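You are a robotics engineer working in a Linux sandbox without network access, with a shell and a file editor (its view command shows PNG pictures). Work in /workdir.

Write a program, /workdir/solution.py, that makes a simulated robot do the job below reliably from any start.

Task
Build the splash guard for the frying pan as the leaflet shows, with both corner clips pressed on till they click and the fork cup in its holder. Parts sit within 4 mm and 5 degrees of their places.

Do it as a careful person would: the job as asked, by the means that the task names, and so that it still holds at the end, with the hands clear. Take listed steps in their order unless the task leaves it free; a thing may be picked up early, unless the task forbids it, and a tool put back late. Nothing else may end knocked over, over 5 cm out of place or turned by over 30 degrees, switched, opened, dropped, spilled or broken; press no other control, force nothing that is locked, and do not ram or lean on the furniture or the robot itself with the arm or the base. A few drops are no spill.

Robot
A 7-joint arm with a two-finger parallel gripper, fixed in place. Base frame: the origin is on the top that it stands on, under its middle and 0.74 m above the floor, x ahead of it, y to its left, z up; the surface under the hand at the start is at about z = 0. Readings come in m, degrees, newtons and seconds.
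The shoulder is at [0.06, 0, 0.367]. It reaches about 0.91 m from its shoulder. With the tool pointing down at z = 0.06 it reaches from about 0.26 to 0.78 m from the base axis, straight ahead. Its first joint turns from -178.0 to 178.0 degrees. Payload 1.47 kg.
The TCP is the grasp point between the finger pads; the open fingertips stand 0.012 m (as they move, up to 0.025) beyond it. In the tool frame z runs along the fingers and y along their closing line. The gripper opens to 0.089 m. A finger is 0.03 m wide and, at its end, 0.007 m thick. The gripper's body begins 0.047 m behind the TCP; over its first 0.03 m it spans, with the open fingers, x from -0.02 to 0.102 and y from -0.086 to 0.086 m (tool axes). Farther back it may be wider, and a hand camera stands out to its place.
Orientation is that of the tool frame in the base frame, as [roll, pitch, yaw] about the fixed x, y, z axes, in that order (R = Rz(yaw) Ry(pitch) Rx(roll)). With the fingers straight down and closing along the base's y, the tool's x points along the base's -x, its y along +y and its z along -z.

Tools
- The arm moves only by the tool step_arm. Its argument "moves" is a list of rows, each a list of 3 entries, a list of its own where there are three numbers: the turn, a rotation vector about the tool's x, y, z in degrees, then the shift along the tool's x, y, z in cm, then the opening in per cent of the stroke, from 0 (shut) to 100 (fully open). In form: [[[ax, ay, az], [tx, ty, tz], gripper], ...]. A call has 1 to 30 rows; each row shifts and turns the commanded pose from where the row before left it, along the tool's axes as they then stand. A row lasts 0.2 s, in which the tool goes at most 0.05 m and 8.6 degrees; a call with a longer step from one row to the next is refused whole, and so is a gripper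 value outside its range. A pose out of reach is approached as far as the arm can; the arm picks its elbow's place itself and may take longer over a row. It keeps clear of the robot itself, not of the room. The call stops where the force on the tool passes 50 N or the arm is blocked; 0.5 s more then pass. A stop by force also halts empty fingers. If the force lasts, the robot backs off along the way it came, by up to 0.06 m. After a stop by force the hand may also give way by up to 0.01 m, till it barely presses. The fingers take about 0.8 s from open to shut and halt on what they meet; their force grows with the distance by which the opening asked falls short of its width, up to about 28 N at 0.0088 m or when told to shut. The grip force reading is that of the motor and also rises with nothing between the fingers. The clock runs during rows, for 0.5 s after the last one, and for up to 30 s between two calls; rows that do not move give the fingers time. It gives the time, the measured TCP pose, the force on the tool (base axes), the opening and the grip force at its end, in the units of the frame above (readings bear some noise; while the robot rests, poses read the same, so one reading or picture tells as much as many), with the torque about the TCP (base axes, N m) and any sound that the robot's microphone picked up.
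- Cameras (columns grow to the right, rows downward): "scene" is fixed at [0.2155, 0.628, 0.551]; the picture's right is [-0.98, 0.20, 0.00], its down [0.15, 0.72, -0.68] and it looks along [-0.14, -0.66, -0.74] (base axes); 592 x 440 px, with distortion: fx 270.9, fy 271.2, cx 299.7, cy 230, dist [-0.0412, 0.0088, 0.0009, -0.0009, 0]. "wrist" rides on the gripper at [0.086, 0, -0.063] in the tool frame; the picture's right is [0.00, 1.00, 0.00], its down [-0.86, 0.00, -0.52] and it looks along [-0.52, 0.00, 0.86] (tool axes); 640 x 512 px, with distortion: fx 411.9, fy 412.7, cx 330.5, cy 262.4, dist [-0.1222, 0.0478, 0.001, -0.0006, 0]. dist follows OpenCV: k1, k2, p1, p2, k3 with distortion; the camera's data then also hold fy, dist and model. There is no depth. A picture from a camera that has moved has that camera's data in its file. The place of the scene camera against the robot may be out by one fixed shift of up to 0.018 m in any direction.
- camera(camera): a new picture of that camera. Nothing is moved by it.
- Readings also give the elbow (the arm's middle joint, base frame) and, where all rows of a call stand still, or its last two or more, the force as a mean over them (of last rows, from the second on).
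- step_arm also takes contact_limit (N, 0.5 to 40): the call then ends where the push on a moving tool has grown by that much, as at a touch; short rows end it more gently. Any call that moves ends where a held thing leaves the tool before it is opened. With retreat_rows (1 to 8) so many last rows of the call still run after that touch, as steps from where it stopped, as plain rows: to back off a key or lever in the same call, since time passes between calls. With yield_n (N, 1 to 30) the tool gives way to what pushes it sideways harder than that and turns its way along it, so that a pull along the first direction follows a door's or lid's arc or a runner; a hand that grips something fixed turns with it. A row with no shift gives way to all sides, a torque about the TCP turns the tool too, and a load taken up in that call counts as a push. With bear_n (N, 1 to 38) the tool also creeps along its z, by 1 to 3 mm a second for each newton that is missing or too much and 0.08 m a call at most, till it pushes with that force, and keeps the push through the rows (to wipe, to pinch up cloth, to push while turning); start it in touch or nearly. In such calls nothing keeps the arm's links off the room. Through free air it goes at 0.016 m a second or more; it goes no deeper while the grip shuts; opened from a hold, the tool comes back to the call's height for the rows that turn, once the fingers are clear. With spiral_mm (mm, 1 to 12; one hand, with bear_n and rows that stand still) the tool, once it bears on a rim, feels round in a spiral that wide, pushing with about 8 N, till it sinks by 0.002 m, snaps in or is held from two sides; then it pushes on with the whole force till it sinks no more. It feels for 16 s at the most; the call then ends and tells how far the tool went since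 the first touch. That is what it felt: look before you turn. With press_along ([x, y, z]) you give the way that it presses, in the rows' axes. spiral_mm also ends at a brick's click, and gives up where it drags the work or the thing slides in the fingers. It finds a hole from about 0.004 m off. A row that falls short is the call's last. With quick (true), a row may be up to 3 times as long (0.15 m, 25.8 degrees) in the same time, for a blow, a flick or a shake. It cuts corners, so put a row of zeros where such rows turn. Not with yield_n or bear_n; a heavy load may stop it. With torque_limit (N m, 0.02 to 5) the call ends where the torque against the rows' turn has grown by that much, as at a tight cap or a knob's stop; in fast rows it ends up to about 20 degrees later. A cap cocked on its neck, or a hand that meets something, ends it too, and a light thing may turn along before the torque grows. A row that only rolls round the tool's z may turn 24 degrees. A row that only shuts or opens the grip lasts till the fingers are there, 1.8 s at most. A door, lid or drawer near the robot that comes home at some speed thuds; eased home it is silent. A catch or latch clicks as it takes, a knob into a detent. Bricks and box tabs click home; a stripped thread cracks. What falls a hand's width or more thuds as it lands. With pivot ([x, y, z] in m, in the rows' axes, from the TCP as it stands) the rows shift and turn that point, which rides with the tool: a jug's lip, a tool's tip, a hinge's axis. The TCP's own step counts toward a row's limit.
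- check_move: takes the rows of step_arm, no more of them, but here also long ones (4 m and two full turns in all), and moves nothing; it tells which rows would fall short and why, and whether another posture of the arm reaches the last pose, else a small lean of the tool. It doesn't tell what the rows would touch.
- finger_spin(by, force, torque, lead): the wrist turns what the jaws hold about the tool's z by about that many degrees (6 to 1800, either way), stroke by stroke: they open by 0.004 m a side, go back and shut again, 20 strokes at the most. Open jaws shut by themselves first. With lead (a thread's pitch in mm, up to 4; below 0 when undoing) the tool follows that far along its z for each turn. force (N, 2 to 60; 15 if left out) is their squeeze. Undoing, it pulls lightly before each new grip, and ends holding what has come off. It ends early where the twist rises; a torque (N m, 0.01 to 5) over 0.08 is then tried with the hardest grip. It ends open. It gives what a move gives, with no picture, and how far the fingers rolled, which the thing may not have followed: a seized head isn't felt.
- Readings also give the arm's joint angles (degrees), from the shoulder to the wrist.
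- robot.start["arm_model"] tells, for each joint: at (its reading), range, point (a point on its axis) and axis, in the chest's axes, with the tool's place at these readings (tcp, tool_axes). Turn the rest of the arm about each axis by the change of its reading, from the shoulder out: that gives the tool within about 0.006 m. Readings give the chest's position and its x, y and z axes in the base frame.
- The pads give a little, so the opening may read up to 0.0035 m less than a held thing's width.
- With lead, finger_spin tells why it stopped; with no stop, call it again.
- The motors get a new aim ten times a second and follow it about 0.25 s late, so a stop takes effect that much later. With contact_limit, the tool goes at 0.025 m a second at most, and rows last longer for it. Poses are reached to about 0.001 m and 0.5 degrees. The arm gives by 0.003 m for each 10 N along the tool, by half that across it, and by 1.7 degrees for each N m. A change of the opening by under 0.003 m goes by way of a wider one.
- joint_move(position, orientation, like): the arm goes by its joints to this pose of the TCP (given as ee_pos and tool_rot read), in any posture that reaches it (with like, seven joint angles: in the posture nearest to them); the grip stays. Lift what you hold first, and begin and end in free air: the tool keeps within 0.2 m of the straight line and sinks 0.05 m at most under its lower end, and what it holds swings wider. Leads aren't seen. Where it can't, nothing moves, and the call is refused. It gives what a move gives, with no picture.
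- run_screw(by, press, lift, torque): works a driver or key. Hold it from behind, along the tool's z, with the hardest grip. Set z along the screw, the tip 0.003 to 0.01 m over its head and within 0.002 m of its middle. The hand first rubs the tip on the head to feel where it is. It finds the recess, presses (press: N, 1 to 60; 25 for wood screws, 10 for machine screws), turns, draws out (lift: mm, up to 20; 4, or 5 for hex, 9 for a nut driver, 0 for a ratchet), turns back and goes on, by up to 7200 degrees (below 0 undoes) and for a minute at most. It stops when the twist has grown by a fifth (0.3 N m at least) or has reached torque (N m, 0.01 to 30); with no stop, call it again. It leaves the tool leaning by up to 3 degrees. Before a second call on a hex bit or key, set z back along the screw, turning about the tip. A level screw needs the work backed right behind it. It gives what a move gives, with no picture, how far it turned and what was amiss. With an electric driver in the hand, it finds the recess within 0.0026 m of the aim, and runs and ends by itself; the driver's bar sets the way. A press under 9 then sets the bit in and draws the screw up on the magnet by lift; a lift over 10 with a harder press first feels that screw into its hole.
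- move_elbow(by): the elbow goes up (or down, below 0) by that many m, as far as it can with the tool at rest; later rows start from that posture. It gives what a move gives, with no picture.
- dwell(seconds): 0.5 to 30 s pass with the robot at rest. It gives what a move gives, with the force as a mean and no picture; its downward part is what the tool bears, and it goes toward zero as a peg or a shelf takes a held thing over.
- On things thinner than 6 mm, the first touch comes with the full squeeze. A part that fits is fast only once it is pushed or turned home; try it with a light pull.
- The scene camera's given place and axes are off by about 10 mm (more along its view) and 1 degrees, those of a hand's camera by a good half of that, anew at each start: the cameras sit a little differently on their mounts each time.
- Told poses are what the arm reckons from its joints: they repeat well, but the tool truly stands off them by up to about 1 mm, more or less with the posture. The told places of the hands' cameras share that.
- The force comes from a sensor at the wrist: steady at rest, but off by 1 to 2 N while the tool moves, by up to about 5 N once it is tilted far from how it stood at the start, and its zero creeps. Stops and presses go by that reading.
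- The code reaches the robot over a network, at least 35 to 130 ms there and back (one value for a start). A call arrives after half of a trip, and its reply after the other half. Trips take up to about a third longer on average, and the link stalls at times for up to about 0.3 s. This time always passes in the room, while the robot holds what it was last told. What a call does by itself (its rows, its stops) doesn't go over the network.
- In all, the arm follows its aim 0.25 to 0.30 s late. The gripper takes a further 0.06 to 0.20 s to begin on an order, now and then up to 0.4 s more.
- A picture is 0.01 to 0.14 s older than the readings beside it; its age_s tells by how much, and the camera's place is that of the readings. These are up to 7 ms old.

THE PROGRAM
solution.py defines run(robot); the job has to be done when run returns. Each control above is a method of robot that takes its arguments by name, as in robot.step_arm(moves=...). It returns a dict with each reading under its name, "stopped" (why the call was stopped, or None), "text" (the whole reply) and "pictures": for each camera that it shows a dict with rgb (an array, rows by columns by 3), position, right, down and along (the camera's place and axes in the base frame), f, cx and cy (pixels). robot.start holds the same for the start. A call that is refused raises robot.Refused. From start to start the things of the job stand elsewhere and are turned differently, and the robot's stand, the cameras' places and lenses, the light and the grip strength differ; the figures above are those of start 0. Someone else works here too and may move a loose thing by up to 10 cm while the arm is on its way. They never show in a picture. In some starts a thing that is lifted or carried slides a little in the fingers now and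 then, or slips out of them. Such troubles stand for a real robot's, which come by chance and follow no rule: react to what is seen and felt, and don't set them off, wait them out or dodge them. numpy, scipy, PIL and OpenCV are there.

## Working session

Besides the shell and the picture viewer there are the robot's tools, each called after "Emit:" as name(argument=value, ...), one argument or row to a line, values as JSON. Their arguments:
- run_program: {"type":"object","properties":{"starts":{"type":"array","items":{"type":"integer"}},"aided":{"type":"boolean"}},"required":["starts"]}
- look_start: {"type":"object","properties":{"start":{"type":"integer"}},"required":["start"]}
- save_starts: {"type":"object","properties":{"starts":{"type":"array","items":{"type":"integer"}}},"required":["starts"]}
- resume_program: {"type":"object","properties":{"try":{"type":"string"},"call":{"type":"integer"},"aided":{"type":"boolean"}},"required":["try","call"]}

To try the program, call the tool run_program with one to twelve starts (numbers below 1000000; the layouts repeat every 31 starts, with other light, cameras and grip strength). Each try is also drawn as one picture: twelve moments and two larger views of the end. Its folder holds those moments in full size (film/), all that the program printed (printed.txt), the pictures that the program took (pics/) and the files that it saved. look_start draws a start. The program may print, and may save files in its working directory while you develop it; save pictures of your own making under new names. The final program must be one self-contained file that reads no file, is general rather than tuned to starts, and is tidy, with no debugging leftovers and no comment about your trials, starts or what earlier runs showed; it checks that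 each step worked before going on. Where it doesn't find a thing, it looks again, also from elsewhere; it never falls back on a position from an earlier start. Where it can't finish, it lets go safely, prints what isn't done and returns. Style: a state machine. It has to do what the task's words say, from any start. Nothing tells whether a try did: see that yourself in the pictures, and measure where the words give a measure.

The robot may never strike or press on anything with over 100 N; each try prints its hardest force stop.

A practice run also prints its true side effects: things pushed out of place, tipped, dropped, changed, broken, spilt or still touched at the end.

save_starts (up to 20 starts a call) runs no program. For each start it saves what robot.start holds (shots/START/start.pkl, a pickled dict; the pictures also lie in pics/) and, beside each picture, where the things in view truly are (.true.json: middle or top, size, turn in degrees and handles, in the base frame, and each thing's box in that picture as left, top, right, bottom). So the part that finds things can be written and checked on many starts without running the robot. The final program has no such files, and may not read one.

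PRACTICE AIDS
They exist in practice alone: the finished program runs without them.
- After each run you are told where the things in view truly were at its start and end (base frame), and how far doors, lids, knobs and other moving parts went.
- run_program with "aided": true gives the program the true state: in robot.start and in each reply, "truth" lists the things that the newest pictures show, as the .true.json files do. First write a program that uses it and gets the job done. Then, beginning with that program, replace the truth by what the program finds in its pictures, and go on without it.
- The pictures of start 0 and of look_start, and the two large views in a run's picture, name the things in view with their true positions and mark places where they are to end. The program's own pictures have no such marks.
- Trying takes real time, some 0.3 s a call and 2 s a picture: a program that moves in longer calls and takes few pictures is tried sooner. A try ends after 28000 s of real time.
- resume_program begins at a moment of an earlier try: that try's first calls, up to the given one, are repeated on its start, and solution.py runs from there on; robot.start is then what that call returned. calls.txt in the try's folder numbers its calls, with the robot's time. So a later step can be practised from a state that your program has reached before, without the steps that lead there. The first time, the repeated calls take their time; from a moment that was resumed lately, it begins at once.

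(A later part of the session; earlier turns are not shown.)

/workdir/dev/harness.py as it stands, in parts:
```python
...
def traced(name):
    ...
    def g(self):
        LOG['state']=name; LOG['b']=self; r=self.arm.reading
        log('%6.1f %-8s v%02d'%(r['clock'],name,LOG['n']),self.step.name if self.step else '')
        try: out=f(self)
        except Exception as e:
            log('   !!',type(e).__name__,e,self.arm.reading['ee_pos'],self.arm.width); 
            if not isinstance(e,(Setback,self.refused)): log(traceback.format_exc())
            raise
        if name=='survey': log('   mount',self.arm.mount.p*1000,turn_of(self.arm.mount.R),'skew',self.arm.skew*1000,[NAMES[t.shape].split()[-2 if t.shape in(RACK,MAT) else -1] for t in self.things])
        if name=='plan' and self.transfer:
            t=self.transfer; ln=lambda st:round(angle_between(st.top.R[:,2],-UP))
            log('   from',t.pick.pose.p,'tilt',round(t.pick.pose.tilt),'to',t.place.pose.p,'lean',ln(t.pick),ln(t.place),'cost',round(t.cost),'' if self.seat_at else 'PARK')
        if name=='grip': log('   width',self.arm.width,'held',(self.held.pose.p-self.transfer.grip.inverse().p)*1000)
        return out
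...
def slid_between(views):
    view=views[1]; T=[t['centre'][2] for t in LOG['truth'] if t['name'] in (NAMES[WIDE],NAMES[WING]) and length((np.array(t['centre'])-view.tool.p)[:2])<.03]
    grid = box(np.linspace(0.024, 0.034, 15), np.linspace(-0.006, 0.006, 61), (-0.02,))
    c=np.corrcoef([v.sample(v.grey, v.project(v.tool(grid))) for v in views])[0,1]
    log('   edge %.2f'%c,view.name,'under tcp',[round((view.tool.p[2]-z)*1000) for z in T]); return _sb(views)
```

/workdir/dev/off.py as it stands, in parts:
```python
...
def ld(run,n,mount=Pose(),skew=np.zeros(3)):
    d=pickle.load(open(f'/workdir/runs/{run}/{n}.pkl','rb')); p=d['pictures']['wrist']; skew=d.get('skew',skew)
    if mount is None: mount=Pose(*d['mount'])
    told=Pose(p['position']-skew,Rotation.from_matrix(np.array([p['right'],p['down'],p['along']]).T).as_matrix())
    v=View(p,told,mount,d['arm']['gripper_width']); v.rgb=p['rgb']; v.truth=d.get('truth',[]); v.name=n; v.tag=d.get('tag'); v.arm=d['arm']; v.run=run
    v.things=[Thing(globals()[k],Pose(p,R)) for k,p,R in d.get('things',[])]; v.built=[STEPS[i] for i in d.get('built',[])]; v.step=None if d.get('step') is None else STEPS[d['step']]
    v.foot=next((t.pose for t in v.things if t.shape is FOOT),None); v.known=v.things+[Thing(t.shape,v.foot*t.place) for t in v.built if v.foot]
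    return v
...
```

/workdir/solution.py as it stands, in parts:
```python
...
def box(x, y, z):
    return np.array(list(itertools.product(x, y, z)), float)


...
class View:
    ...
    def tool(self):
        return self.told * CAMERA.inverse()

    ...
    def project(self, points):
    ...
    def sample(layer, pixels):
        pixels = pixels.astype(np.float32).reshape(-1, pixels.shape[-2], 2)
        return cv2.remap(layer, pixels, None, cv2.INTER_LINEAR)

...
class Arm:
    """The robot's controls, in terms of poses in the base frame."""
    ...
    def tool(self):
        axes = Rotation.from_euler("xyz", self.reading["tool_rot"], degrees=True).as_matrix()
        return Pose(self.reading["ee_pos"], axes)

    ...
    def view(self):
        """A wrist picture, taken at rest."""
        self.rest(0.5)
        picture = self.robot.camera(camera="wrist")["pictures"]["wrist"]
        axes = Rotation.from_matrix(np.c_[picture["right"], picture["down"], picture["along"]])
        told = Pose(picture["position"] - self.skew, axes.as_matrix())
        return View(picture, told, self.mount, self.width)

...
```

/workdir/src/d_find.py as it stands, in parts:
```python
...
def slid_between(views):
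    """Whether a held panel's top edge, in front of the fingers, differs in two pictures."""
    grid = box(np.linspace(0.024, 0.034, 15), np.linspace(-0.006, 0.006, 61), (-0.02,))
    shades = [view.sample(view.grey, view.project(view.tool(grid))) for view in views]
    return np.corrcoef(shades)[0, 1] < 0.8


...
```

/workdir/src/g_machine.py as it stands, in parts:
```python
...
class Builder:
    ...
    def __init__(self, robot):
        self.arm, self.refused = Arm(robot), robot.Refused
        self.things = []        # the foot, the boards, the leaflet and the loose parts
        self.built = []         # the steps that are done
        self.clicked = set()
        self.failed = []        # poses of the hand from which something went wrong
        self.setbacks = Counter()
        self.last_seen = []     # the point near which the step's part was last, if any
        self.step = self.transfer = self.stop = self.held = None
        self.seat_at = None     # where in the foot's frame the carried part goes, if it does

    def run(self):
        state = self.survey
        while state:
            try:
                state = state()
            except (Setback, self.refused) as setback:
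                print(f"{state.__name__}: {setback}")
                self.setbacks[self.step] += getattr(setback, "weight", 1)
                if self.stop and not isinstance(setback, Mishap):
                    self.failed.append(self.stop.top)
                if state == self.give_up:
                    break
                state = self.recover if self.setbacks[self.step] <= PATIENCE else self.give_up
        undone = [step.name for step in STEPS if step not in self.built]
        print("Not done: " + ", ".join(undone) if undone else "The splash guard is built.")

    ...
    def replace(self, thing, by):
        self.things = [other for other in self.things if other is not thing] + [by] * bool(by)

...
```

Emit:
run_program(
  starts=[266,267,268,269,270,271,272,273,274,275,276,277],
  aided=true,
)

```text
start 266: the program crashed; ended at 76 s after 40 calls; force stops 0; side effects: sg back is still touched; picture: runs/028_start266/film.png
truly, at the start (base frame, m): splash guard foot middle [0.392, 0.17, 0.033], turned 93.0 degrees; wide guard panel middle [0.361, -0.191, 0.083], turned -3.0 degrees; guard wing middle [0.364, -0.136, 0.083], turned 177.0 degrees; guard wing middle [0.367, -0.081, 0.083], turned 177.0 degrees; fork cup middle [0.29, 0.602, 0.043], turned 130.0 degrees; corner clip middle [0.501, 0.535, 0.012], turned 99.0 degrees; corner clip middle [0.373, 0.614, 0.012], turned 125.0 degrees; teal clip board middle [0.366, 0.454, 0.004], turned 91.0 degrees; splash guard leaflet middle [0.009, 0.439, 0.133], turned 108.0 degrees
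truly, at the end (base frame, m): splash guard foot middle [0.392, 0.17, 0.033], turned 93.0 degrees; wide guard panel middle [0.361, -0.19, 0.295], turned -3.0 degrees; guard wing middle [0.364, -0.136, 0.083], turned 177.0 degrees; guard wing middle [0.367, -0.081, 0.083], turned 177.0 degrees; fork cup middle [0.29, 0.602, 0.043], turned 130.0 degrees; corner clip middle [0.501, 0.535, 0.012], turned 99.0 degrees; corner clip middle [0.373, 0.614, 0.012], turned 125.0 degrees; slotted panel board middle [0.364, -0.139, 0.019], turned 87.0 degrees
Traceback (most recent call last):
  File "solution.py", line 1674, in run
    Builder(robot).run()
    ~~~~~~~~~~~~~~~~~~^^
  File "solution.py", line 1285, in run
    state = state()
  File "solution.py", line 1713, in g
    try: out=f(self)
             ~^^^^^^
  File "solution.py", line 1565, in carry
    if wary and slid_between([before, self.arm.view()]):
                ~~~~~~~~~~~~^^^^^^^^^^^^^^^^^^^^^^^^^^^
  File "solution.py", line 1768, in slid_between
    c=np.corrcoef([v.sample(v.grey, v.project(v.tool(grid))) for v in views])[0,1]
      ~~~~~~~~~~~^^^^^^^^^^^^^^^^^^^^^^^^^^^^^^^^^^^^^^^^^^^^^^^^^^^^^^^^^^^^
ValueError: m has more than 2 dimensions

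start 267: the program crashed; ended at 80 s after 40 calls; force stops 0; side effects: sg back is still touched; picture: runs/028_start267/film.png
truly, at the start (base frame, m): splash guard foot middle [0.3, 0.228, 0.033], turned 90.0 degrees; wide guard panel middle [0.317, -0.136, 0.083], turned 9.0 degrees; guard wing middle [0.309, -0.081, 0.083], turned -171.0 degrees; guard wing middle [0.3, -0.027, 0.083], turned -171.0 degrees; fork cup middle [0.292, 0.484, 0.051], turned 31.0 degrees; corner clip middle [0.469, 0.197, 0.012], turned -6.0 degrees; corner clip middle [0.357, 0.678, 0.012], turned 83.0 degrees; slotted panel board middle [0.309, -0.084, 0.019], turned 99.0 degrees
truly, at the end (base frame, m): splash guard foot middle [0.3, 0.228, 0.033], turned 90.0 degrees; wide guard panel middle [0.316, -0.134, 0.295], turned 9.0 degrees; guard wing middle [0.308, -0.08, 0.083], turned -171.0 degrees; guard wing middle [0.3, -0.026, 0.083], turned -171.0 degrees; fork cup middle [0.292, 0.484, 0.051], turned 31.0 degrees; corner clip middle [0.469, 0.197, 0.012], turned -6.0 degrees; corner clip middle [0.357, 0.678, 0.012], turned 83.0 degrees; slotted panel board middle [0.309, -0.083, 0.019], turned 99.0 degrees
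Traceback (most recent call last):
  File "solution.py", line 1674, in run
    Builder(robot).run()
    ~~~~~~~~~~~~~~~~~~^^
  File "solution.py", line 1285, in run
    state = state()
  File "solution.py", line 1713, in g
    try: out=f(self)
             ~^^^^^^
  File "solution.py", line 1565, in carry
    if wary and slid_between([before, self.arm.view()]):
                ~~~~~~~~~~~~^^^^^^^^^^^^^^^^^^^^^^^^^^^
  File "solution.py", line 1768, in slid_between
    c=np.corrcoef([v.sample(v.grey, v.project(v.tool(grid))) for v in views])[0,1]
      ~~~~~~~~~~~^^^^^^^^^^^^^^^^^^^^^^^^^^^^^^^^^^^^^^^^^^^^^^^^^^^^^^^^^^^^
ValueError: m has more than 2 dimensions

start 268: the program crashed; ended at 80 s after 40 calls; force stops 0; side effects: sg back is still touched; picture: runs/028_start268/film.png
truly, at the start (base frame, m): splash guard foot middle [0.35, 0.278, 0.033], turned 90.0 degrees; wide guard panel middle [0.363, -0.075, 0.083], turned -1.0 degrees; guard wing middle [0.364, -0.02, 0.083], turned 179.0 degrees; guard wing middle [0.366, 0.035, 0.083], turned 179.0 degrees; fork cup middle [0.245, 0.56, 0.046], turned 19.0 degrees; corner clip middle [0.499, 0.194, 0.012], turned 5.0 degrees; corner clip middle [0.269, 0.724, 0.012], turned -71.0 degrees; splash guard leaflet middle [0.002, 0.515, 0.133], turned 79.0 degrees; teal clip board middle [0.375, 0.555, 0.004], turned 97.0 degrees
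truly, at the end (base frame, m): splash guard foot middle [0.35, 0.278, 0.033], turned 90.0 degrees; wide guard panel middle [0.362, -0.076, 0.296], turned -1.0 degrees; guard wing middle [0.364, -0.02, 0.083], turned 179.0 degrees; guard wing middle [0.366, 0.035, 0.083], turned 179.0 degrees; fork cup middle [0.245, 0.56, 0.046], turned 19.0 degrees; corner clip middle [0.499, 0.194, 0.012], turned 5.0 degrees; corner clip middle [0.269, 0.724, 0.012], turned -71.0 degrees; slotted panel board middle [0.364, -0.023, 0.019], turned 89.0 degrees
Traceback (most recent call last):
  File "solution.py", line 1674, in run
    Builder(robot).run()
    ~~~~~~~~~~~~~~~~~~^^
  File "solution.py", line 1285, in run
    state = state()
  File "solution.py", line 1713, in g
    try: out=f(self)
             ~^^^^^^
  File "solution.py", line 1565, in carry
    if wary and slid_between([before, self.arm.view()]):
                ~~~~~~~~~~~~^^^^^^^^^^^^^^^^^^^^^^^^^^^
  File "solution.py", line 1768, in slid_between
    c=np.corrcoef([v.sample(v.grey, v.project(v.tool(grid))) for v in views])[0,1]
      ~~~~~~~~~~~^^^^^^^^^^^^^^^^^^^^^^^^^^^^^^^^^^^^^^^^^^^^^^^^^^^^^^^^^^^^
ValueError: m has more than 2 dimensions

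start 269: the program crashed; ended at 78 s after 40 calls; force stops 0; side effects: sg back is still touched; picture: runs/028_start269/film.png
truly, at the start (base frame, m): splash guard foot middle [0.352, 0.298, 0.033], turned -17.0 degrees; wide guard panel middle [0.323, -0.013, 0.083], turned 0.0 degrees; guard wing middle [0.323, 0.042, 0.083], turned -180.0 degrees; guard wing middle [0.323, 0.097, 0.083], turned -180.0 degrees; fork cup middle [0.453, 0.592, 0.043], turned -133.0 degrees; corner clip middle [0.328, 0.502, 0.012], turned 90.0 degrees; corner clip middle [0.44, 0.711, 0.012], turned 176.0 degrees; teal clip board middle [0.298, 0.61, 0.004], turned 95.0 degrees; splash guard leaflet middle [-0.032, 0.575, 0.133], turned 95.0 degrees
truly, at the end (base frame, m): splash guard foot middle [0.352, 0.298, 0.033], turned -17.0 degrees; wide guard panel middle [0.322, -0.012, 0.295], turned 0.0 degrees; guard wing middle [0.323, 0.042, 0.083], turned -180.0 degrees; guard wing middle [0.323, 0.097, 0.083], turned -180.0 degrees; fork cup middle [0.453, 0.592, 0.043], turned -133.0 degrees; corner clip middle [0.328, 0.502, 0.012], turned 90.0 degrees; corner clip middle [0.44, 0.711, 0.012], turned 176.0 degrees; slotted panel board middle [0.323, 0.04, 0.019], turned 90.0 degrees
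Traceback (most recent call last):
  File "solution.py", line 1674, in run
    Builder(robot).run()
    ~~~~~~~~~~~~~~~~~~^^
  File "solution.py", line 1285, in run
    state = state()
  File "solution.py", line 1713, in g
    try: out=f(self)
             ~^^^^^^
  File "solution.py", line 1565, in carry
    if wary and slid_between([before, self.arm.view()]):
                ~~~~~~~~~~~~^^^^^^^^^^^^^^^^^^^^^^^^^^^
  File "solution.py", line 1768, in slid_between
    c=np.corrcoef([v.sample(v.grey, v.project(v.tool(grid))) for v in views])[0,1]
      ~~~~~~~~~~~^^^^^^^^^^^^^^^^^^^^^^^^^^^^^^^^^^^^^^^^^^^^^^^^^^^^^^^^^^^^
ValueError: m has more than 2 dimensions

start 270: the program crashed; ended at 78 s after 43 calls; force stops 0; side effects: sg back is still touched; picture: runs/028_start270/film.png
truly, at the start (base frame, m): splash guard foot middle [0.298, 0.235, 0.033], turned 91.0 degrees; wide guard panel middle [0.319, -0.134, 0.083], turned -7.0 degrees; guard wing middle [0.325, -0.079, 0.083], turned 173.0 degrees; guard wing middle [0.332, -0.025, 0.083], turned 173.0 degrees; fork cup middle [0.458, 0.218, 0.043], turned 46.0 degrees; corner clip middle [0.375, 0.629, 0.012], turned 3.0 degrees; corner clip middle [0.464, 0.482, 0.012], turned 20.0 degrees; slotted panel board middle [0.325, -0.082, 0.019], turned 83.0 degrees
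truly, at the end (base frame, m): splash guard foot middle [0.298, 0.235, 0.033], turned 91.0 degrees; wide guard panel middle [0.319, -0.134, 0.295], turned -7.0 degrees; guard wing middle [0.325, -0.079, 0.083], turned 173.0 degrees; guard wing middle [0.332, -0.025, 0.083], turned 173.0 degrees; fork cup middle [0.458, 0.218, 0.043], turned 46.0 degrees; corner clip middle [0.375, 0.629, 0.012], turned 3.0 degrees; corner clip middle [0.464, 0.482, 0.012], turned 20.0 degrees; slotted panel board middle [0.325, -0.082, 0.019], turned 83.0 degrees
Traceback (most recent call last):
  File "solution.py", line 1674, in run
    Builder(robot).run()
    ~~~~~~~~~~~~~~~~~~^^
  File "solution.py", line 1285, in run
    state = state()
  File "solution.py", line 1713, in g
    try: out=f(self)
             ~^^^^^^
  File "solution.py", line 1565, in carry
    if wary and slid_between([before, self.arm.view()]):
                ~~~~~~~~~~~~^^^^^^^^^^^^^^^^^^^^^^^^^^^
  File "solution.py", line 1768, in slid_between
    c=np.corrcoef([v.sample(v.grey, v.project(v.tool(grid))) for v in views])[0,1]
      ~~~~~~~~~~~^^^^^^^^^^^^^^^^^^^^^^^^^^^^^^^^^^^^^^^^^^^^^^^^^^^^^^^^^^^^
ValueError: m has more than 2 dimensions

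start 271: the program crashed; ended at 76 s after 40 calls; force stops 0; side effects: sg back is still touched; picture: runs/028_start271/film.png
truly, at the start (base frame, m): splash guard foot middle [0.306, 0.279, 0.033], turned 90.0 degrees; wide guard panel middle [0.326, -0.063, 0.083], turned -3.0 degrees; guard wing middle [0.329, -0.008, 0.083], turned 177.0 degrees; guard wing middle [0.332, 0.047, 0.083], turned 177.0 degrees; fork cup middle [0.409, 0.646, 0.046], turned 156.0 degrees; corner clip middle [0.467, 0.564, 0.012], turned -110.0 degrees; corner clip middle [0.452, 0.216, 0.012], turned 4.0 degrees; slotted panel board middle [0.329, -0.01, 0.019], turned 87.0 degrees
truly, at the end (base frame, m): splash guard foot middle [0.306, 0.279, 0.033], turned 90.0 degrees; wide guard panel middle [0.327, -0.063, 0.294], turned -3.0 degrees; guard wing middle [0.329, -0.008, 0.083], turned 177.0 degrees; guard wing middle [0.332, 0.047, 0.083], turned 177.0 degrees; fork cup middle [0.409, 0.646, 0.046], turned 156.0 degrees; corner clip middle [0.467, 0.564, 0.012], turned -110.0 degrees; corner clip middle [0.452, 0.216, 0.012], turned 4.0 degrees; slotted panel board middle [0.329, -0.01, 0.019], turned 87.0 degrees
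Traceback (most recent call last):
  File "solution.py", line 1674, in run
    Builder(robot).run()
    ~~~~~~~~~~~~~~~~~~^^
  File "solution.py", line 1285, in run
    state = state()
  File "solution.py", line 1713, in g
    try: out=f(self)
             ~^^^^^^
  File "solution.py", line 1565, in carry
    if wary and slid_between([before, self.arm.view()]):
                ~~~~~~~~~~~~^^^^^^^^^^^^^^^^^^^^^^^^^^^
  File "solution.py", line 1768, in slid_between
    c=np.corrcoef([v.sample(v.grey, v.project(v.tool(grid))) for v in views])[0,1]
      ~~~~~~~~~~~^^^^^^^^^^^^^^^^^^^^^^^^^^^^^^^^^^^^^^^^^^^^^^^^^^^^^^^^^^^^
ValueError: m has more than 2 dimensions

start 272: the program crashed; ended at 125 s after 68 calls; force stops 0; side effects: sg back is still touched; picture: runs/028_start272/film.png
truly, at the start (base frame, m): splash guard foot middle [0.347, 0.184, 0.033], turned 89.0 degrees; wide guard panel middle [0.374, -0.187, 0.083], turned 6.0 degrees; guard wing middle [0.368, -0.132, 0.083], turned -174.0 degrees; guard wing middle [0.362, -0.077, 0.083], turned -174.0 degrees; fork cup middle [0.414, 0.62, 0.043], turned 26.0 degrees; corner clip middle [0.503, 0.21, 0.012], turned 48.0 degrees; corner clip middle [0.519, 0.383, 0.012], turned 65.0 degrees; slotted panel board middle [0.368, -0.135, 0.019], turned 96.0 degrees
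truly, at the end (base frame, m): splash guard foot middle [0.347, 0.184, 0.033], turned 89.0 degrees; wide guard panel middle [0.374, -0.189, 0.294], turned 6.0 degrees; guard wing middle [0.368, -0.132, 0.083], turned -174.0 degrees; guard wing middle [0.362, -0.077, 0.083], turned -174.0 degrees; fork cup middle [0.414, 0.62, 0.043], turned 26.0 degrees; corner clip middle [0.503, 0.21, 0.012], turned 48.0 degrees; corner clip middle [0.519, 0.383, 0.012], turned 65.0 degrees; slotted panel board middle [0.368, -0.135, 0.019], turned 96.0 degrees
carry: the wide panel has slipped out of the fingers
Traceback (most recent call last):
  File "solution.py", line 1674, in run
    Builder(robot).run()
    ~~~~~~~~~~~~~~~~~~^^
  File "solution.py", line 1285, in run
    state = state()
  File "solution.py", line 1713, in g
    try: out=f(self)
             ~^^^^^^
  File "solution.py", line 1565, in carry
    if wary and slid_between([before, self.arm.view()]):
                ~~~~~~~~~~~~^^^^^^^^^^^^^^^^^^^^^^^^^^^
  File "solution.py", line 1768, in slid_between
    c=np.corrcoef([v.sample(v.grey, v.project(v.tool(grid))) for v in views])[0,1]
      ~~~~~~~~~~~^^^^^^^^^^^^^^^^^^^^^^^^^^^^^^^^^^^^^^^^^^^^^^^^^^^^^^^^^^^^
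ValueError: m has more than 2 dimensions

start 273: the program crashed; ended at 77 s after 40 calls; force stops 0; side effects: sg back is still touched; picture: runs/028_start273/film.png
truly, at the start (base frame, m): splash guard foot middle [0.277, 0.23, 0.033], turned -78.0 degrees; wide guard panel middle [0.305, -0.128, 0.083], turned 1.0 degrees; guard wing middle [0.303, -0.073, 0.083], turned -179.0 degrees; guard wing middle [0.302, -0.018, 0.083], turned -179.0 degrees; fork cup middle [0.193, 0.51, 0.043], turned 178.0 degrees; corner clip middle [0.471, 0.172, 0.012], turned 12.0 degrees; corner clip middle [0.408, 0.547, 0.02], turned 86.0 degrees; slotted panel board middle [0.304, -0.076, 0.019], turned 91.0 degrees
truly, at the end (base frame, m): splash guard foot middle [0.277, 0.23, 0.033], turned -78.0 degrees; wide guard panel middle [0.305, -0.128, 0.294], turned 1.0 degrees; guard wing middle [0.303, -0.073, 0.083], turned -179.0 degrees; guard wing middle [0.302, -0.018, 0.083], turned -179.0 degrees; fork cup middle [0.193, 0.51, 0.043], turned 178.0 degrees; corner clip middle [0.471, 0.172, 0.012], turned 12.0 degrees; corner clip middle [0.408, 0.547, 0.02], turned 86.0 degrees; slotted panel board middle [0.304, -0.076, 0.019], turned 91.0 degrees
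Traceback (most recent call last):
  File "solution.py", line 1674, in run
    Builder(robot).run()
    ~~~~~~~~~~~~~~~~~~^^
  File "solution.py", line 1285, in run
    state = state()
  File "solution.py", line 1713, in g
    try: out=f(self)
             ~^^^^^^
  File "solution.py", line 1565, in carry
    if wary and slid_between([before, self.arm.view()]):
                ~~~~~~~~~~~~^^^^^^^^^^^^^^^^^^^^^^^^^^^
  File "solution.py", line 1768, in slid_between
    c=np.corrcoef([v.sample(v.grey, v.project(v.tool(grid))) for v in views])[0,1]
      ~~~~~~~~~~~^^^^^^^^^^^^^^^^^^^^^^^^^^^^^^^^^^^^^^^^^^^^^^^^^^^^^^^^^^^^
ValueError: m has more than 2 dimensions

start 274: the program crashed; ended at 78 s after 40 calls; force stops 0; side effects: sg back is still touched; picture: runs/028_start274/film.png
truly, at the start (base frame, m): splash guard foot middle [0.386, 0.216, 0.033], turned 3.0 degrees; wide guard panel middle [0.378, -0.085, 0.083], turned -9.0 degrees; guard wing middle [0.386, -0.03, 0.083], turned 171.0 degrees; guard wing middle [0.395, 0.024, 0.083], turned 171.0 degrees; fork cup middle [0.516, 0.427, 0.043], turned 169.0 degrees; corner clip middle [0.362, 0.392, 0.012], turned 156.0 degrees; corner clip middle [0.385, 0.674, 0.012], turned 171.0 degrees; splash guard leaflet middle [0.022, 0.5, 0.133], turned 105.0 degrees; teal clip board middle [0.35, 0.548, 0.004], turned 85.0 degrees
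truly, at the end (base frame, m): splash guard foot middle [0.386, 0.216, 0.033], turned 3.0 degrees; wide guard panel middle [0.378, -0.084, 0.296], turned -9.0 degrees; guard wing middle [0.386, -0.03, 0.083], turned 171.0 degrees; guard wing middle [0.395, 0.024, 0.083], turned 171.0 degrees; fork cup middle [0.516, 0.427, 0.043], turned 169.0 degrees; corner clip middle [0.362, 0.392, 0.012], turned 156.0 degrees; corner clip middle [0.385, 0.674, 0.012], turned 171.0 degrees; slotted panel board middle [0.386, -0.033, 0.019], turned 81.0 degrees
Traceback (most recent call last):
  File "solution.py", line 1674, in run
    Builder(robot).run()
    ~~~~~~~~~~~~~~~~~~^^
  File "solution.py", line 1285, in run
    state = state()
  File "solution.py", line 1713, in g
    try: out=f(self)
             ~^^^^^^
  File "solution.py", line 1565, in carry
    if wary and slid_between([before, self.arm.view()]):
                ~~~~~~~~~~~~^^^^^^^^^^^^^^^^^^^^^^^^^^^
  File "solution.py", line 1768, in slid_between
    c=np.corrcoef([v.sample(v.grey, v.project(v.tool(grid))) for v in views])[0,1]
      ~~~~~~~~~~~^^^^^^^^^^^^^^^^^^^^^^^^^^^^^^^^^^^^^^^^^^^^^^^^^^^^^^^^^^^^
ValueError: m has more than 2 dimensions

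start 275: the program crashed; ended at 77 s after 40 calls; force stops 0; side effects: sg back is still touched; picture: runs/028_start275/film.png
truly, at the start (base frame, m): splash guard foot middle [0.364, 0.169, 0.033], turned 85.0 degrees; wide guard panel middle [0.378, -0.181, 0.083], turned 3.0 degrees; guard wing middle [0.375, -0.126, 0.083], turned -177.0 degrees; guard wing middle [0.373, -0.071, 0.083], turned -177.0 degrees; fork cup middle [0.22, 0.5, 0.024], turned 87.0 degrees; corner clip middle [0.529, 0.231, 0.012], turned 37.0 degrees; corner clip middle [0.423, 0.563, 0.012], turned 43.0 degrees; splash guard leaflet middle [0.006, 0.445, 0.133], turned 88.0 degrees; teal clip board middle [0.375, 0.453, 0.004], turned 87.0 degrees
truly, at the end (base frame, m): splash guard foot middle [0.364, 0.169, 0.033], turned 85.0 degrees; wide guard panel middle [0.378, -0.181, 0.294], turned 3.0 degrees; guard wing middle [0.375, -0.126, 0.083], turned -177.0 degrees; guard wing middle [0.373, -0.071, 0.083], turned -177.0 degrees; fork cup middle [0.22, 0.5, 0.024], turned 87.0 degrees; corner clip middle [0.529, 0.231, 0.012], turned 37.0 degrees; corner clip middle [0.423, 0.563, 0.012], turned 43.0 degrees; slotted panel board middle [0.375, -0.129, 0.019], turned 93.0 degrees
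Traceback (most recent call last):
  File "solution.py", line 1674, in run
    Builder(robot).run()
    ~~~~~~~~~~~~~~~~~~^^
  File "solution.py", line 1285, in run
    state = state()
  File "solution.py", line 1713, in g
    try: out=f(self)
             ~^^^^^^
  File "solution.py", line 1565, in carry
    if wary and slid_between([before, self.arm.view()]):
                ~~~~~~~~~~~~^^^^^^^^^^^^^^^^^^^^^^^^^^^
  File "solution.py", line 1768, in slid_between
    c=np.corrcoef([v.sample(v.grey, v.project(v.tool(grid))) for v in views])[0,1]
      ~~~~~~~~~~~^^^^^^^^^^^^^^^^^^^^^^^^^^^^^^^^^^^^^^^^^^^^^^^^^^^^^^^^^^^^
ValueError: m has more than 2 dimensions

start 276: the program crashed; ended at 75 s after 40 calls; force stops 0; side effects: sg back is still touched; picture: runs/028_start276/film.png
truly, at the start (base frame, m): splash guard foot middle [0.346, 0.263, 0.033], turned 89.0 degrees; wide guard panel middle [0.355, -0.083, 0.083], turned -4.0 degrees; guard wing middle [0.359, -0.028, 0.083], turned 176.0 degrees; guard wing middle [0.362, 0.027, 0.083], turned 176.0 degrees; fork cup middle [0.2, 0.502, 0.043], turned 135.0 degrees; corner clip middle [0.349, 0.708, 0.012], turned 97.0 degrees; corner clip middle [0.512, 0.459, 0.012], turned -11.0 degrees; splash guard leaflet middle [0.007, 0.514, 0.133], turned 101.0 degrees; teal clip board middle [0.37, 0.558, 0.004], turned 90.0 degrees
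truly, at the end (base frame, m): splash guard foot middle [0.346, 0.263, 0.033], turned 89.0 degrees; wide guard panel middle [0.355, -0.082, 0.293], turned -4.0 degrees; guard wing middle [0.359, -0.028, 0.083], turned 176.0 degrees; guard wing middle [0.362, 0.027, 0.083], turned 176.0 degrees; fork cup middle [0.2, 0.502, 0.043], turned 135.0 degrees; corner clip middle [0.349, 0.708, 0.012], turned 97.0 degrees; corner clip middle [0.512, 0.459, 0.012], turned -11.0 degrees; slotted panel board middle [0.358, -0.03, 0.019], turned 86.0 degrees
Traceback (most recent call last):
  File "solution.py", line 1674, in run
    Builder(robot).run()
    ~~~~~~~~~~~~~~~~~~^^
  File "solution.py", line 1285, in run
    state = state()
  File "solution.py", line 1713, in g
    try: out=f(self)
             ~^^^^^^
  File "solution.py", line 1565, in carry
    if wary and slid_between([before, self.arm.view()]):
                ~~~~~~~~~~~~^^^^^^^^^^^^^^^^^^^^^^^^^^^
  File "solution.py", line 1768, in slid_between
    c=np.corrcoef([v.sample(v.grey, v.project(v.tool(grid))) for v in views])[0,1]
      ~~~~~~~~~~~^^^^^^^^^^^^^^^^^^^^^^^^^^^^^^^^^^^^^^^^^^^^^^^^^^^^^^^^^^^^
ValueError: m has more than 2 dimensions

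start 277: the program crashed; ended at 77 s after 40 calls; force stops 0; side effects: sg back is still touched; picture: runs/028_start277/film.png
truly, at the start (base frame, m): splash guard foot middle [0.301, 0.232, 0.033], turned 90.0 degrees; wide guard panel middle [0.327, -0.125, 0.083], turned -3.0 degrees; guard wing middle [0.331, -0.07, 0.083], turned 177.0 degrees; guard wing middle [0.334, -0.015, 0.083], turned 177.0 degrees; fork cup middle [0.466, 0.447, 0.043], turned -132.0 degrees; corner clip middle [0.346, 0.714, 0.012], turned -148.0 degrees; corner clip middle [0.272, 0.669, 0.012], turned -51.0 degrees; teal clip board middle [0.32, 0.508, 0.004], turned 90.0 degrees
truly, at the end (base frame, m): splash guard foot middle [0.301, 0.232, 0.033], turned 90.0 degrees; wide guard panel middle [0.327, -0.125, 0.295], turned -3.0 degrees; guard wing middle [0.331, -0.07, 0.083], turned 177.0 degrees; guard wing middle [0.334, -0.015, 0.083], turned 177.0 degrees; fork cup middle [0.466, 0.447, 0.043], turned -132.0 degrees; corner clip middle [0.346, 0.714, 0.012], turned -148.0 degrees; corner clip middle [0.272, 0.669, 0.012], turned -51.0 degrees; slotted panel board middle [0.33, -0.072, 0.019], turned 87.0 degrees
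Traceback (most recent call last):
  File "solution.py", line 1674, in run
    Builder(robot).run()
    ~~~~~~~~~~~~~~~~~~^^
  File "solution.py", line 1285, in run
    state = state()
  File "solution.py", line 1713, in g
    try: out=f(self)
             ~^^^^^^
  File "solution.py", line 1565, in carry
    if wary and slid_between([before, self.arm.view()]):
                ~~~~~~~~~~~~^^^^^^^^^^^^^^^^^^^^^^^^^^^
  File "solution.py", line 1768, in slid_between
    c=np.corrcoef([v.sample(v.grey, v.project(v.tool(grid))) for v in views])[0,1]
      ~~~~~~~~~~~^^^^^^^^^^^^^^^^^^^^^^^^^^^^^^^^^^^^^^^^^^^^^^^^^^^^^^^^^^^^
ValueError: m has more than 2 dimensions
```

```bash
cd /workdir && cat > dev/tmp.py <<'E'
p='/workdir/src/d_find.py'; s=open(p).read()
s=s.replace('''    shades = [view.sample(view.grey, view.project(view.tool(grid))) for view in views]
''','''    shades = [view.sample(view.grey, view.project(view.tool(grid))).ravel() for view in views]
''')
open(p,'w').write(s)
p='/workdir/dev/harness.py'; s=open(p).read()
s=s.replace("v.project(v.tool(grid))) for v in views]","v.project(v.tool(grid))).ravel() for v in views]")
s=s.replace("(Setback,self.refused)","(Setback,self.arm.robot.Refused)")
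open(p,'w').write(s)
p='/workdir/src/g_machine.py'; s=open(p).read()
s=s.replace("        self.arm, self.refused = Arm(robot), robot.Refused\n","        self.arm = Arm(robot)\n")
s=s.replace("            except (Setback, self.refused) as setback:\n","            except Exception as setback:        # a Setback, a refused call or a failed fit\n")
open(p,'w').write(s)
E
python3 dev/tmp.py && ./mk.sh && grep -n "refused" solution.py; cat > dev/tmp.py <<'E'
exec(open('/workdir/dev/off.py').read())
print(slid_between([ld('027_start262',n,None) for n in ('v10','v11')]), slid_between([ld('027_start262',n,None) for n in ('v18','v19')]))
for run in sorted(glob.glob('/workdir/runs/028_*')):
    run=os.path.basename(run); names=sorted(os.path.basename(f)[:-4] for f in glob.glob(f'/workdir/runs/{run}/v*.pkl'))[-2:]
    vs=[ld(run,n,None) for n in names]
    grid = box(np.linspace(0.024, 0.034, 15), np.linspace(-0.006, 0.006, 61), (-0.02,))
    print(run,slid_between(vs),np.corrcoef([v.sample(v.grey, v.project(v.tool(grid))).ravel() for v in vs])[0,1].round(2))
E
python3 dev/tmp.py
```

```text
1769 solution.py
1286:            except Exception as setback:        # a Setback, a refused call or a failed fit
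True False
028_start266 False 0.98
028_start267 False 0.98
028_start268 False 0.99
028_start269 False 0.99
028_start270 False 0.99
028_start271 False 0.98
028_start272 False 0.98
028_start273 False 0.98
028_start274 False 0.99
028_start275 False 0.99
028_start276 False 0.97
028_start277 False 0.98
```

Emit:
run_program(
  starts=[278,279,280,281,282,283,284,285,286,287,288,289],
  aided=true,
)

```text
start 278: the program ran to its end; ended at 584 s after 304 calls; force stops 0; side effects: none; picture: runs/029_start278/film.png
truly, at the start (base frame, m): splash guard foot middle [0.35, 0.278, 0.033], turned 90.0 degrees; wide guard panel middle [0.351, -0.088, 0.083], turned -9.0 degrees; guard wing middle [0.36, -0.034, 0.083], turned 171.0 degrees; guard wing middle [0.369, 0.021, 0.083], turned 171.0 degrees; fork cup middle [0.515, 0.532, 0.043], turned 176.0 degrees; corner clip middle [0.405, 0.521, 0.02], turned 75.0 degrees; corner clip middle [0.511, 0.353, 0.012], turned 101.0 degrees; splash guard leaflet middle [-0.008, 0.525, 0.133], turned 93.0 degrees
truly, at the end (base frame, m): splash guard foot middle [0.35, 0.278, 0.033], turned 90.0 degrees; wide guard panel middle [0.258, 0.25, 0.091], turned 90.0 degrees; guard wing middle [0.354, 0.116, 0.091], turned -180.0 degrees; guard wing middle [0.354, 0.386, 0.091], turned 180.0 degrees; fork cup middle [0.393, 0.429, 0.053], turned -152.0 degrees; corner clip middle [0.258, 0.115, 0.164], turned 180.0 degrees; corner clip middle [0.258, 0.385, 0.164], turned 90.0 degrees
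carry: the other clip has slipped out of the fingers
carry: the fork cup has slipped out of the fingers
The splash guard is built.

start 279: the program ran to its end; ended at 364 s after 191 calls; force stops 0; side effects: none; picture: runs/029_start279/film.png
truly, at the start (base frame, m): splash guard foot middle [0.35, 0.228, 0.033], turned 90.0 degrees; wide guard panel middle [0.383, -0.115, 0.083], turned 2.0 degrees; guard wing middle [0.38, -0.06, 0.083], turned -178.0 degrees; guard wing middle [0.378, -0.005, 0.083], turned -178.0 degrees; fork cup middle [0.514, 0.417, 0.043], turned -136.0 degrees; corner clip middle [0.425, 0.476, 0.02], turned 83.0 degrees; corner clip middle [0.219, 0.468, 0.012], turned -19.0 degrees; teal clip board middle [0.37, 0.508, 0.004], turned 90.0 degrees
truly, at the end (base frame, m): splash guard foot middle [0.35, 0.228, 0.033], turned 90.0 degrees; wide guard panel middle [0.258, 0.201, 0.091], turned 90.0 degrees; guard wing middle [0.355, 0.066, 0.091], turned -180.0 degrees; guard wing middle [0.355, 0.336, 0.091], turned 180.0 degrees; fork cup middle [0.393, 0.379, 0.053], turned -153.0 degrees; corner clip middle [0.259, 0.336, 0.164], turned 90.0 degrees; corner clip middle [0.258, 0.066, 0.164], turned -90.0 degrees
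grip: the clip by the holder is not where it was
The splash guard is built.

start 280: the program ran to its end; ended at 317 s after 169 calls; force stops 0; side effects: none; picture: runs/029_start280/film.png
truly, at the start (base frame, m): splash guard foot middle [0.357, 0.285, 0.033], turned 84.0 degrees; wide guard panel middle [0.367, -0.083, 0.083], turned 0.0 degrees; guard wing middle [0.367, -0.028, 0.083], turned 180.0 degrees; guard wing middle [0.367, 0.027, 0.083], turned 180.0 degrees; fork cup middle [0.293, 0.537, 0.051], turned -56.0 degrees; corner clip middle [0.521, 0.616, 0.012], turned 144.0 degrees; corner clip middle [0.415, 0.597, 0.02], turned 97.0 degrees; teal clip board middle [0.36, 0.565, 0.004], turned 90.0 degrees; splash guard leaflet middle [0.0, 0.539, 0.133], turned 103.0 degrees
truly, at the end (base frame, m): splash guard foot middle [0.357, 0.285, 0.033], turned 84.0 degrees; wide guard panel middle [0.262, 0.268, 0.091], turned 84.0 degrees; guard wing middle [0.344, 0.123, 0.091], turned 174.0 degrees; guard wing middle [0.374, 0.391, 0.091], turned 174.0 degrees; fork cup middle [0.417, 0.431, 0.053], turned -77.0 degrees; corner clip middle [0.248, 0.134, 0.164], turned -6.0 degrees; corner clip middle [0.277, 0.402, 0.164], turned 173.0 degrees
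The splash guard is built.

start 281: the program ran to its end; ended at 323 s after 172 calls; force stops 0; side effects: none; picture: runs/029_start281/film.png
truly, at the start (base frame, m): splash guard foot middle [0.312, 0.227, 0.033], turned 80.0 degrees; wide guard panel middle [0.299, -0.129, 0.083], turned -3.0 degrees; guard wing middle [0.301, -0.074, 0.083], turned 177.0 degrees; guard wing middle [0.304, -0.019, 0.083], turned 177.0 degrees; fork cup middle [0.192, 0.587, 0.043], turned -41.0 degrees; corner clip middle [0.34, 0.632, 0.012], turned -160.0 degrees; corner clip middle [0.43, 0.669, 0.012], turned 155.0 degrees; teal clip board middle [0.337, 0.516, 0.004], turned 91.0 degrees; splash guard leaflet middle [-0.037, 0.483, 0.133], turned 104.0 degrees; slotted panel board middle [0.301, -0.076, 0.019], turned 87.0 degrees
truly, at the end (base frame, m): splash guard foot middle [0.312, 0.227, 0.033], turned 80.0 degrees; wide guard panel middle [0.217, 0.215, 0.091], turned 80.0 degrees; guard wing middle [0.29, 0.066, 0.091], turned 170.0 degrees; guard wing middle [0.335, 0.332, 0.091], turned 171.0 degrees; fork cup middle [0.38, 0.369, 0.053], turned -96.0 degrees; corner clip middle [0.24, 0.349, 0.164], turned 171.0 degrees; corner clip middle [0.194, 0.082, 0.164], turned -99.0 degrees
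The splash guard is built.

start 282: the program ran to its end; ended at 325 s after 170 calls; force stops 0; side effects: none; picture: runs/029_start282/film.png
truly, at the start (base frame, m): splash guard foot middle [0.264, 0.189, 0.033], turned 92.0 degrees; wide guard panel middle [0.274, -0.183, 0.083], turned 3.0 degrees; guard wing middle [0.271, -0.128, 0.083], turned -177.0 degrees; guard wing middle [0.269, -0.073, 0.083], turned -177.0 degrees; fork cup middle [0.427, 0.48, 0.043], turned 38.0 degrees; corner clip middle [0.105, 0.367, 0.012], turned -148.0 degrees; corner clip middle [0.412, 0.373, 0.012], turned 107.0 degrees
truly, at the end (base frame, m): splash guard foot middle [0.264, 0.189, 0.033], turned 92.0 degrees; wide guard panel middle [0.173, 0.157, 0.091], turned 92.0 degrees; guard wing middle [0.276, 0.027, 0.091], turned -177.0 degrees; guard wing middle [0.265, 0.297, 0.091], turned -178.0 degrees; fork cup middle [0.302, 0.342, 0.053], turned -5.0 degrees; corner clip middle [0.178, 0.022, 0.164], turned 92.0 degrees; corner clip middle [0.168, 0.292, 0.164], turned 92.0 degrees
The splash guard is built.

start 283: the program ran to its end; ended at 326 s after 171 calls; force stops 0; side effects: none; picture: runs/029_start283/film.png
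truly, at the start (base frame, m): splash guard foot middle [0.367, 0.282, 0.033], turned 92.0 degrees; wide guard panel middle [0.344, -0.08, 0.083], turned -5.0 degrees; guard wing middle [0.349, -0.026, 0.083], turned 175.0 degrees; guard wing middle [0.354, 0.029, 0.083], turned 175.0 degrees; fork cup middle [0.286, 0.578, 0.051], turned -12.0 degrees; corner clip middle [0.36, 0.726, 0.012], turned -10.0 degrees; corner clip middle [0.516, 0.413, 0.012], turned 77.0 degrees; slotted panel board middle [0.348, -0.028, 0.019], turned 85.0 degrees
truly, at the end (base frame, m): splash guard foot middle [0.367, 0.282, 0.033], turned 92.0 degrees; wide guard panel middle [0.276, 0.252, 0.091], turned 92.0 degrees; guard wing middle [0.377, 0.12, 0.091], turned -178.0 degrees; guard wing middle [0.369, 0.39, 0.091], turned -178.0 degrees; fork cup middle [0.406, 0.434, 0.053], turned -41.0 degrees; corner clip middle [0.28, 0.117, 0.164], turned 2.0 degrees; corner clip middle [0.272, 0.387, 0.164], turned 92.0 degrees
The splash guard is built.

start 284: the program ran to its end; ended at 326 s after 174 calls; force stops 0; side effects: none; picture: runs/029_start284/film.png
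truly, at the start (base frame, m): splash guard foot middle [0.296, 0.322, 0.033], turned 91.0 degrees; wide guard panel middle [0.323, -0.032, 0.083], turned 3.0 degrees; guard wing middle [0.32, 0.023, 0.083], turned -177.0 degrees; guard wing middle [0.316, 0.078, 0.083], turned -177.0 degrees; fork cup middle [0.385, 0.608, 0.051], turned -130.0 degrees; corner clip middle [0.163, 0.638, 0.012], turned 111.0 degrees; corner clip middle [0.471, 0.462, 0.012], turned -121.0 degrees; splash guard leaflet middle [-0.066, 0.549, 0.133], turned 88.0 degrees; teal clip board middle [0.324, 0.603, 0.004], turned 91.0 degrees; slotted panel board middle [0.32, 0.02, 0.019], turned 93.0 degrees
truly, at the end (base frame, m): splash guard foot middle [0.296, 0.322, 0.033], turned 91.0 degrees; wide guard panel middle [0.204, 0.293, 0.091], turned 90.0 degrees; guard wing middle [0.302, 0.159, 0.091], turned -179.0 degrees; guard wing middle [0.3, 0.429, 0.091], turned -179.0 degrees; fork cup middle [0.338, 0.472, 0.053], turned 166.0 degrees; corner clip middle [0.205, 0.158, 0.164], turned 91.0 degrees; corner clip middle [0.203, 0.428, 0.164], turned -90.0 degrees
The splash guard is built.

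start 285: the program ran to its end; ended at 336 s after 171 calls; force stops 0; side effects: none; picture: runs/029_start285/film.png
truly, at the start (base frame, m): splash guard foot middle [0.248, 0.272, 0.033], turned -85.0 degrees; wide guard panel middle [0.304, -0.091, 0.083], turned -2.0 degrees; guard wing middle [0.306, -0.036, 0.083], turned 178.0 degrees; guard wing middle [0.308, 0.019, 0.083], turned 178.0 degrees; fork cup middle [0.137, 0.676, 0.043], turned -89.0 degrees; corner clip middle [0.45, 0.374, 0.012], turned -25.0 degrees; slotted panel board middle [0.306, -0.039, 0.019], turned 88.0 degrees
truly, at the end (base frame, m): splash guard foot middle [0.248, 0.272, 0.033], turned -85.0 degrees; wide guard panel middle [0.337, 0.308, 0.091], turned 95.0 degrees; guard wing middle [0.229, 0.433, 0.091], turned 5.0 degrees; guard wing middle [0.255, 0.164, 0.091], turned 5.0 degrees; fork cup middle [0.219, 0.118, 0.053], turned -171.0 degrees; corner clip middle [0.324, 0.442, 0.164], turned 95.0 degrees; corner clip middle [0.35, 0.174, 0.164], turned 5.0 degrees
The splash guard is built.

start 286: the program ran to its end; ended at 476 s after 258 calls; force stops 0; side effects: none; picture: runs/029_start286/film.png
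truly, at the start (base frame, m): splash guard foot middle [0.296, 0.332, 0.033], turned 89.0 degrees; wide guard panel middle [0.345, -0.045, 0.083], turned 8.0 degrees; guard wing middle [0.337, 0.009, 0.083], turned -172.0 degrees; guard wing middle [0.33, 0.064, 0.083], turned -172.0 degrees; fork cup middle [0.347, 0.734, 0.043], turned -38.0 degrees; corner clip middle [0.455, 0.352, 0.012], turned -86.0 degrees; corner clip middle [0.446, 0.549, 0.012], turned 139.0 degrees; splash guard leaflet middle [-0.066, 0.543, 0.133], turned 99.0 degrees; teal clip board middle [0.294, 0.604, 0.004], turned 88.0 degrees
truly, at the end (base frame, m): splash guard foot middle [0.296, 0.332, 0.033], turned 89.0 degrees; wide guard panel middle [0.204, 0.307, 0.091], turned 89.0 degrees; guard wing middle [0.296, 0.17, 0.091], turned 179.0 degrees; guard wing middle [0.303, 0.44, 0.091], turned 179.0 degrees; fork cup middle [0.343, 0.483, 0.053], turned -144.0 degrees; corner clip middle [0.207, 0.442, 0.164], turned -91.0 degrees; corner clip middle [0.201, 0.172, 0.164], turned 89.0 degrees
carry: the wide panel has slipped out of the fingers
carry: the other wing has slid in the fingers
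carry: the clip by the holder has slipped out of the fingers
The splash guard is built.

start 287: the program ran to its end; ended at 506 s after 279 calls; force stops 0; side effects: none; picture: runs/029_start287/film.png
truly, at the start (base frame, m): splash guard foot middle [0.347, 0.269, 0.033], turned 85.0 degrees; wide guard panel middle [0.369, -0.081, 0.083], turned -1.0 degrees; guard wing middle [0.369, -0.026, 0.083], turned 179.0 degrees; guard wing middle [0.37, 0.029, 0.083], turned 179.0 degrees; fork cup middle [0.301, 0.567, 0.051], turned 4.0 degrees; corner clip middle [0.433, 0.52, 0.02], turned 80.0 degrees; corner clip middle [0.511, 0.289, 0.012], turned 1.0 degrees; slotted panel board middle [0.369, -0.029, 0.019], turned 89.0 degrees; teal clip board middle [0.38, 0.555, 0.004], turned 87.0 degrees
truly, at the end (base frame, m): splash guard foot middle [0.347, 0.269, 0.033], turned 85.0 degrees; wide guard panel middle [0.253, 0.25, 0.091], turned 85.0 degrees; guard wing middle [0.337, 0.108, 0.091], turned 175.0 degrees; guard wing middle [0.362, 0.377, 0.091], turned 175.0 degrees; fork cup middle [0.301, 0.567, 0.051], turned 4.0 degrees; corner clip middle [0.242, 0.116, 0.165], turned 85.0 degrees; corner clip middle [0.267, 0.387, 0.164], turned -5.0 degrees; slotted panel board middle [0.369, -0.028, 0.019], turned 89.0 degrees
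carry: the other clip has slipped out of the fingers
approach: there is no free way for the arm
search: there is no free way for the arm
search: there is no free way for the arm
search: there is no free way for the arm
search: there is no free way for the arm
search: there is no free way for the arm
search: there is no free way for the arm
search: there is no free way for the arm
search: there is no free way for the arm
search: there is no free way for the arm
search: there is no free way for the arm
search: there is no free way for the arm
Not done: the fork cup

start 288: the program ran to its end; ended at 868 s after 476 calls; force stops 0; side effects: none; picture: runs/029_start288/film.png
truly, at the start (base frame, m): splash guard foot middle [0.338, 0.283, 0.033], turned 88.0 degrees; wide guard panel middle [0.32, -0.076, 0.083], turned 6.0 degrees; guard wing middle [0.314, -0.021, 0.083], turned -174.0 degrees; guard wing middle [0.309, 0.034, 0.083], turned -174.0 degrees; fork cup middle [0.334, 0.535, 0.051], turned 10.0 degrees; corner clip middle [0.48, 0.505, 0.012], turned -34.0 degrees; corner clip middle [0.169, 0.497, 0.012], turned 36.0 degrees; teal clip board middle [0.32, 0.558, 0.004], turned 90.0 degrees; splash guard leaflet middle [-0.024, 0.51, 0.133], turned 102.0 degrees
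truly, at the end (base frame, m): splash guard foot middle [0.338, 0.283, 0.033], turned 88.0 degrees; wide guard panel middle [0.244, 0.26, 0.091], turned 88.0 degrees; guard wing middle [0.295, 0.096, 0.07], turned -170.0 degrees; guard wing middle [0.346, 0.39, 0.091], turned 178.0 degrees; fork cup middle [0.334, 0.535, 0.051], turned 10.0 degrees; corner clip middle [0.48, 0.505, 0.012], turned -34.0 degrees; corner clip middle [0.169, 0.497, 0.012], turned 36.0 degrees; slotted panel board middle [0.315, -0.024, 0.019], turned 96.0 degrees
carry: the wing by the holder has slipped out of the fingers
carry: the other wing has slipped out of the fingers
carry: the other wing has slipped out of the fingers
search: the other wing is nowhere to be seen
search: the other wing is nowhere to be seen
search: the other wing is nowhere to be seen
search: the other wing is nowhere to be seen
Not done: the other wing, the clip by the holder, the other clip, the fork cup

start 289: the program ran to its end; ended at 597 s after 339 calls; force stops 0; side effects: none; picture: runs/029_start289/film.png
truly, at the start (base frame, m): splash guard foot middle [0.3, 0.328, 0.033], turned 90.0 degrees; wide guard panel middle [0.309, -0.047, 0.083], turned -7.0 degrees; guard wing middle [0.315, 0.008, 0.083], turned 173.0 degrees; guard wing middle [0.321, 0.063, 0.083], turned 173.0 degrees; fork cup middle [0.19, 0.74, 0.043], turned 137.0 degrees; corner clip middle [0.463, 0.425, 0.012], turned 47.0 degrees; corner clip middle [0.478, 0.5, 0.012], turned -92.0 degrees; splash guard leaflet middle [-0.072, 0.598, 0.133], turned 89.0 degrees; teal clip board middle [0.292, 0.614, 0.004], turned 104.0 degrees
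truly, at the end (base frame, m): splash guard foot middle [0.3, 0.328, 0.033], turned 90.0 degrees; wide guard panel middle [0.328, -0.023, 0.096], turned 5.0 degrees; guard wing middle [0.316, 0.011, 0.083], turned 173.0 degrees; guard wing middle [0.322, 0.063, 0.083], turned 173.0 degrees; fork cup middle [0.19, 0.74, 0.043], turned 137.0 degrees; corner clip middle [0.463, 0.425, 0.012], turned 47.0 degrees; corner clip middle [0.478, 0.5, 0.012], turned -92.0 degrees; splash guard leaflet middle [-0.072, 0.598, 0.133], turned 89.0 degrees; teal clip board middle [0.292, 0.614, 0.004], turned 104.0 degrees
carry: the held thing left the tool; the commanded pose is now the measured one
search: the wide panel is nowhere to be seen
search: the wide panel is nowhere to be seen
search: the wide panel is nowhere to be seen
search: the wide panel is nowhere to be seen
Not done: the wide panel, the wing by the holder, the other wing, the clip by the holder, the other clip, the fork cup
```

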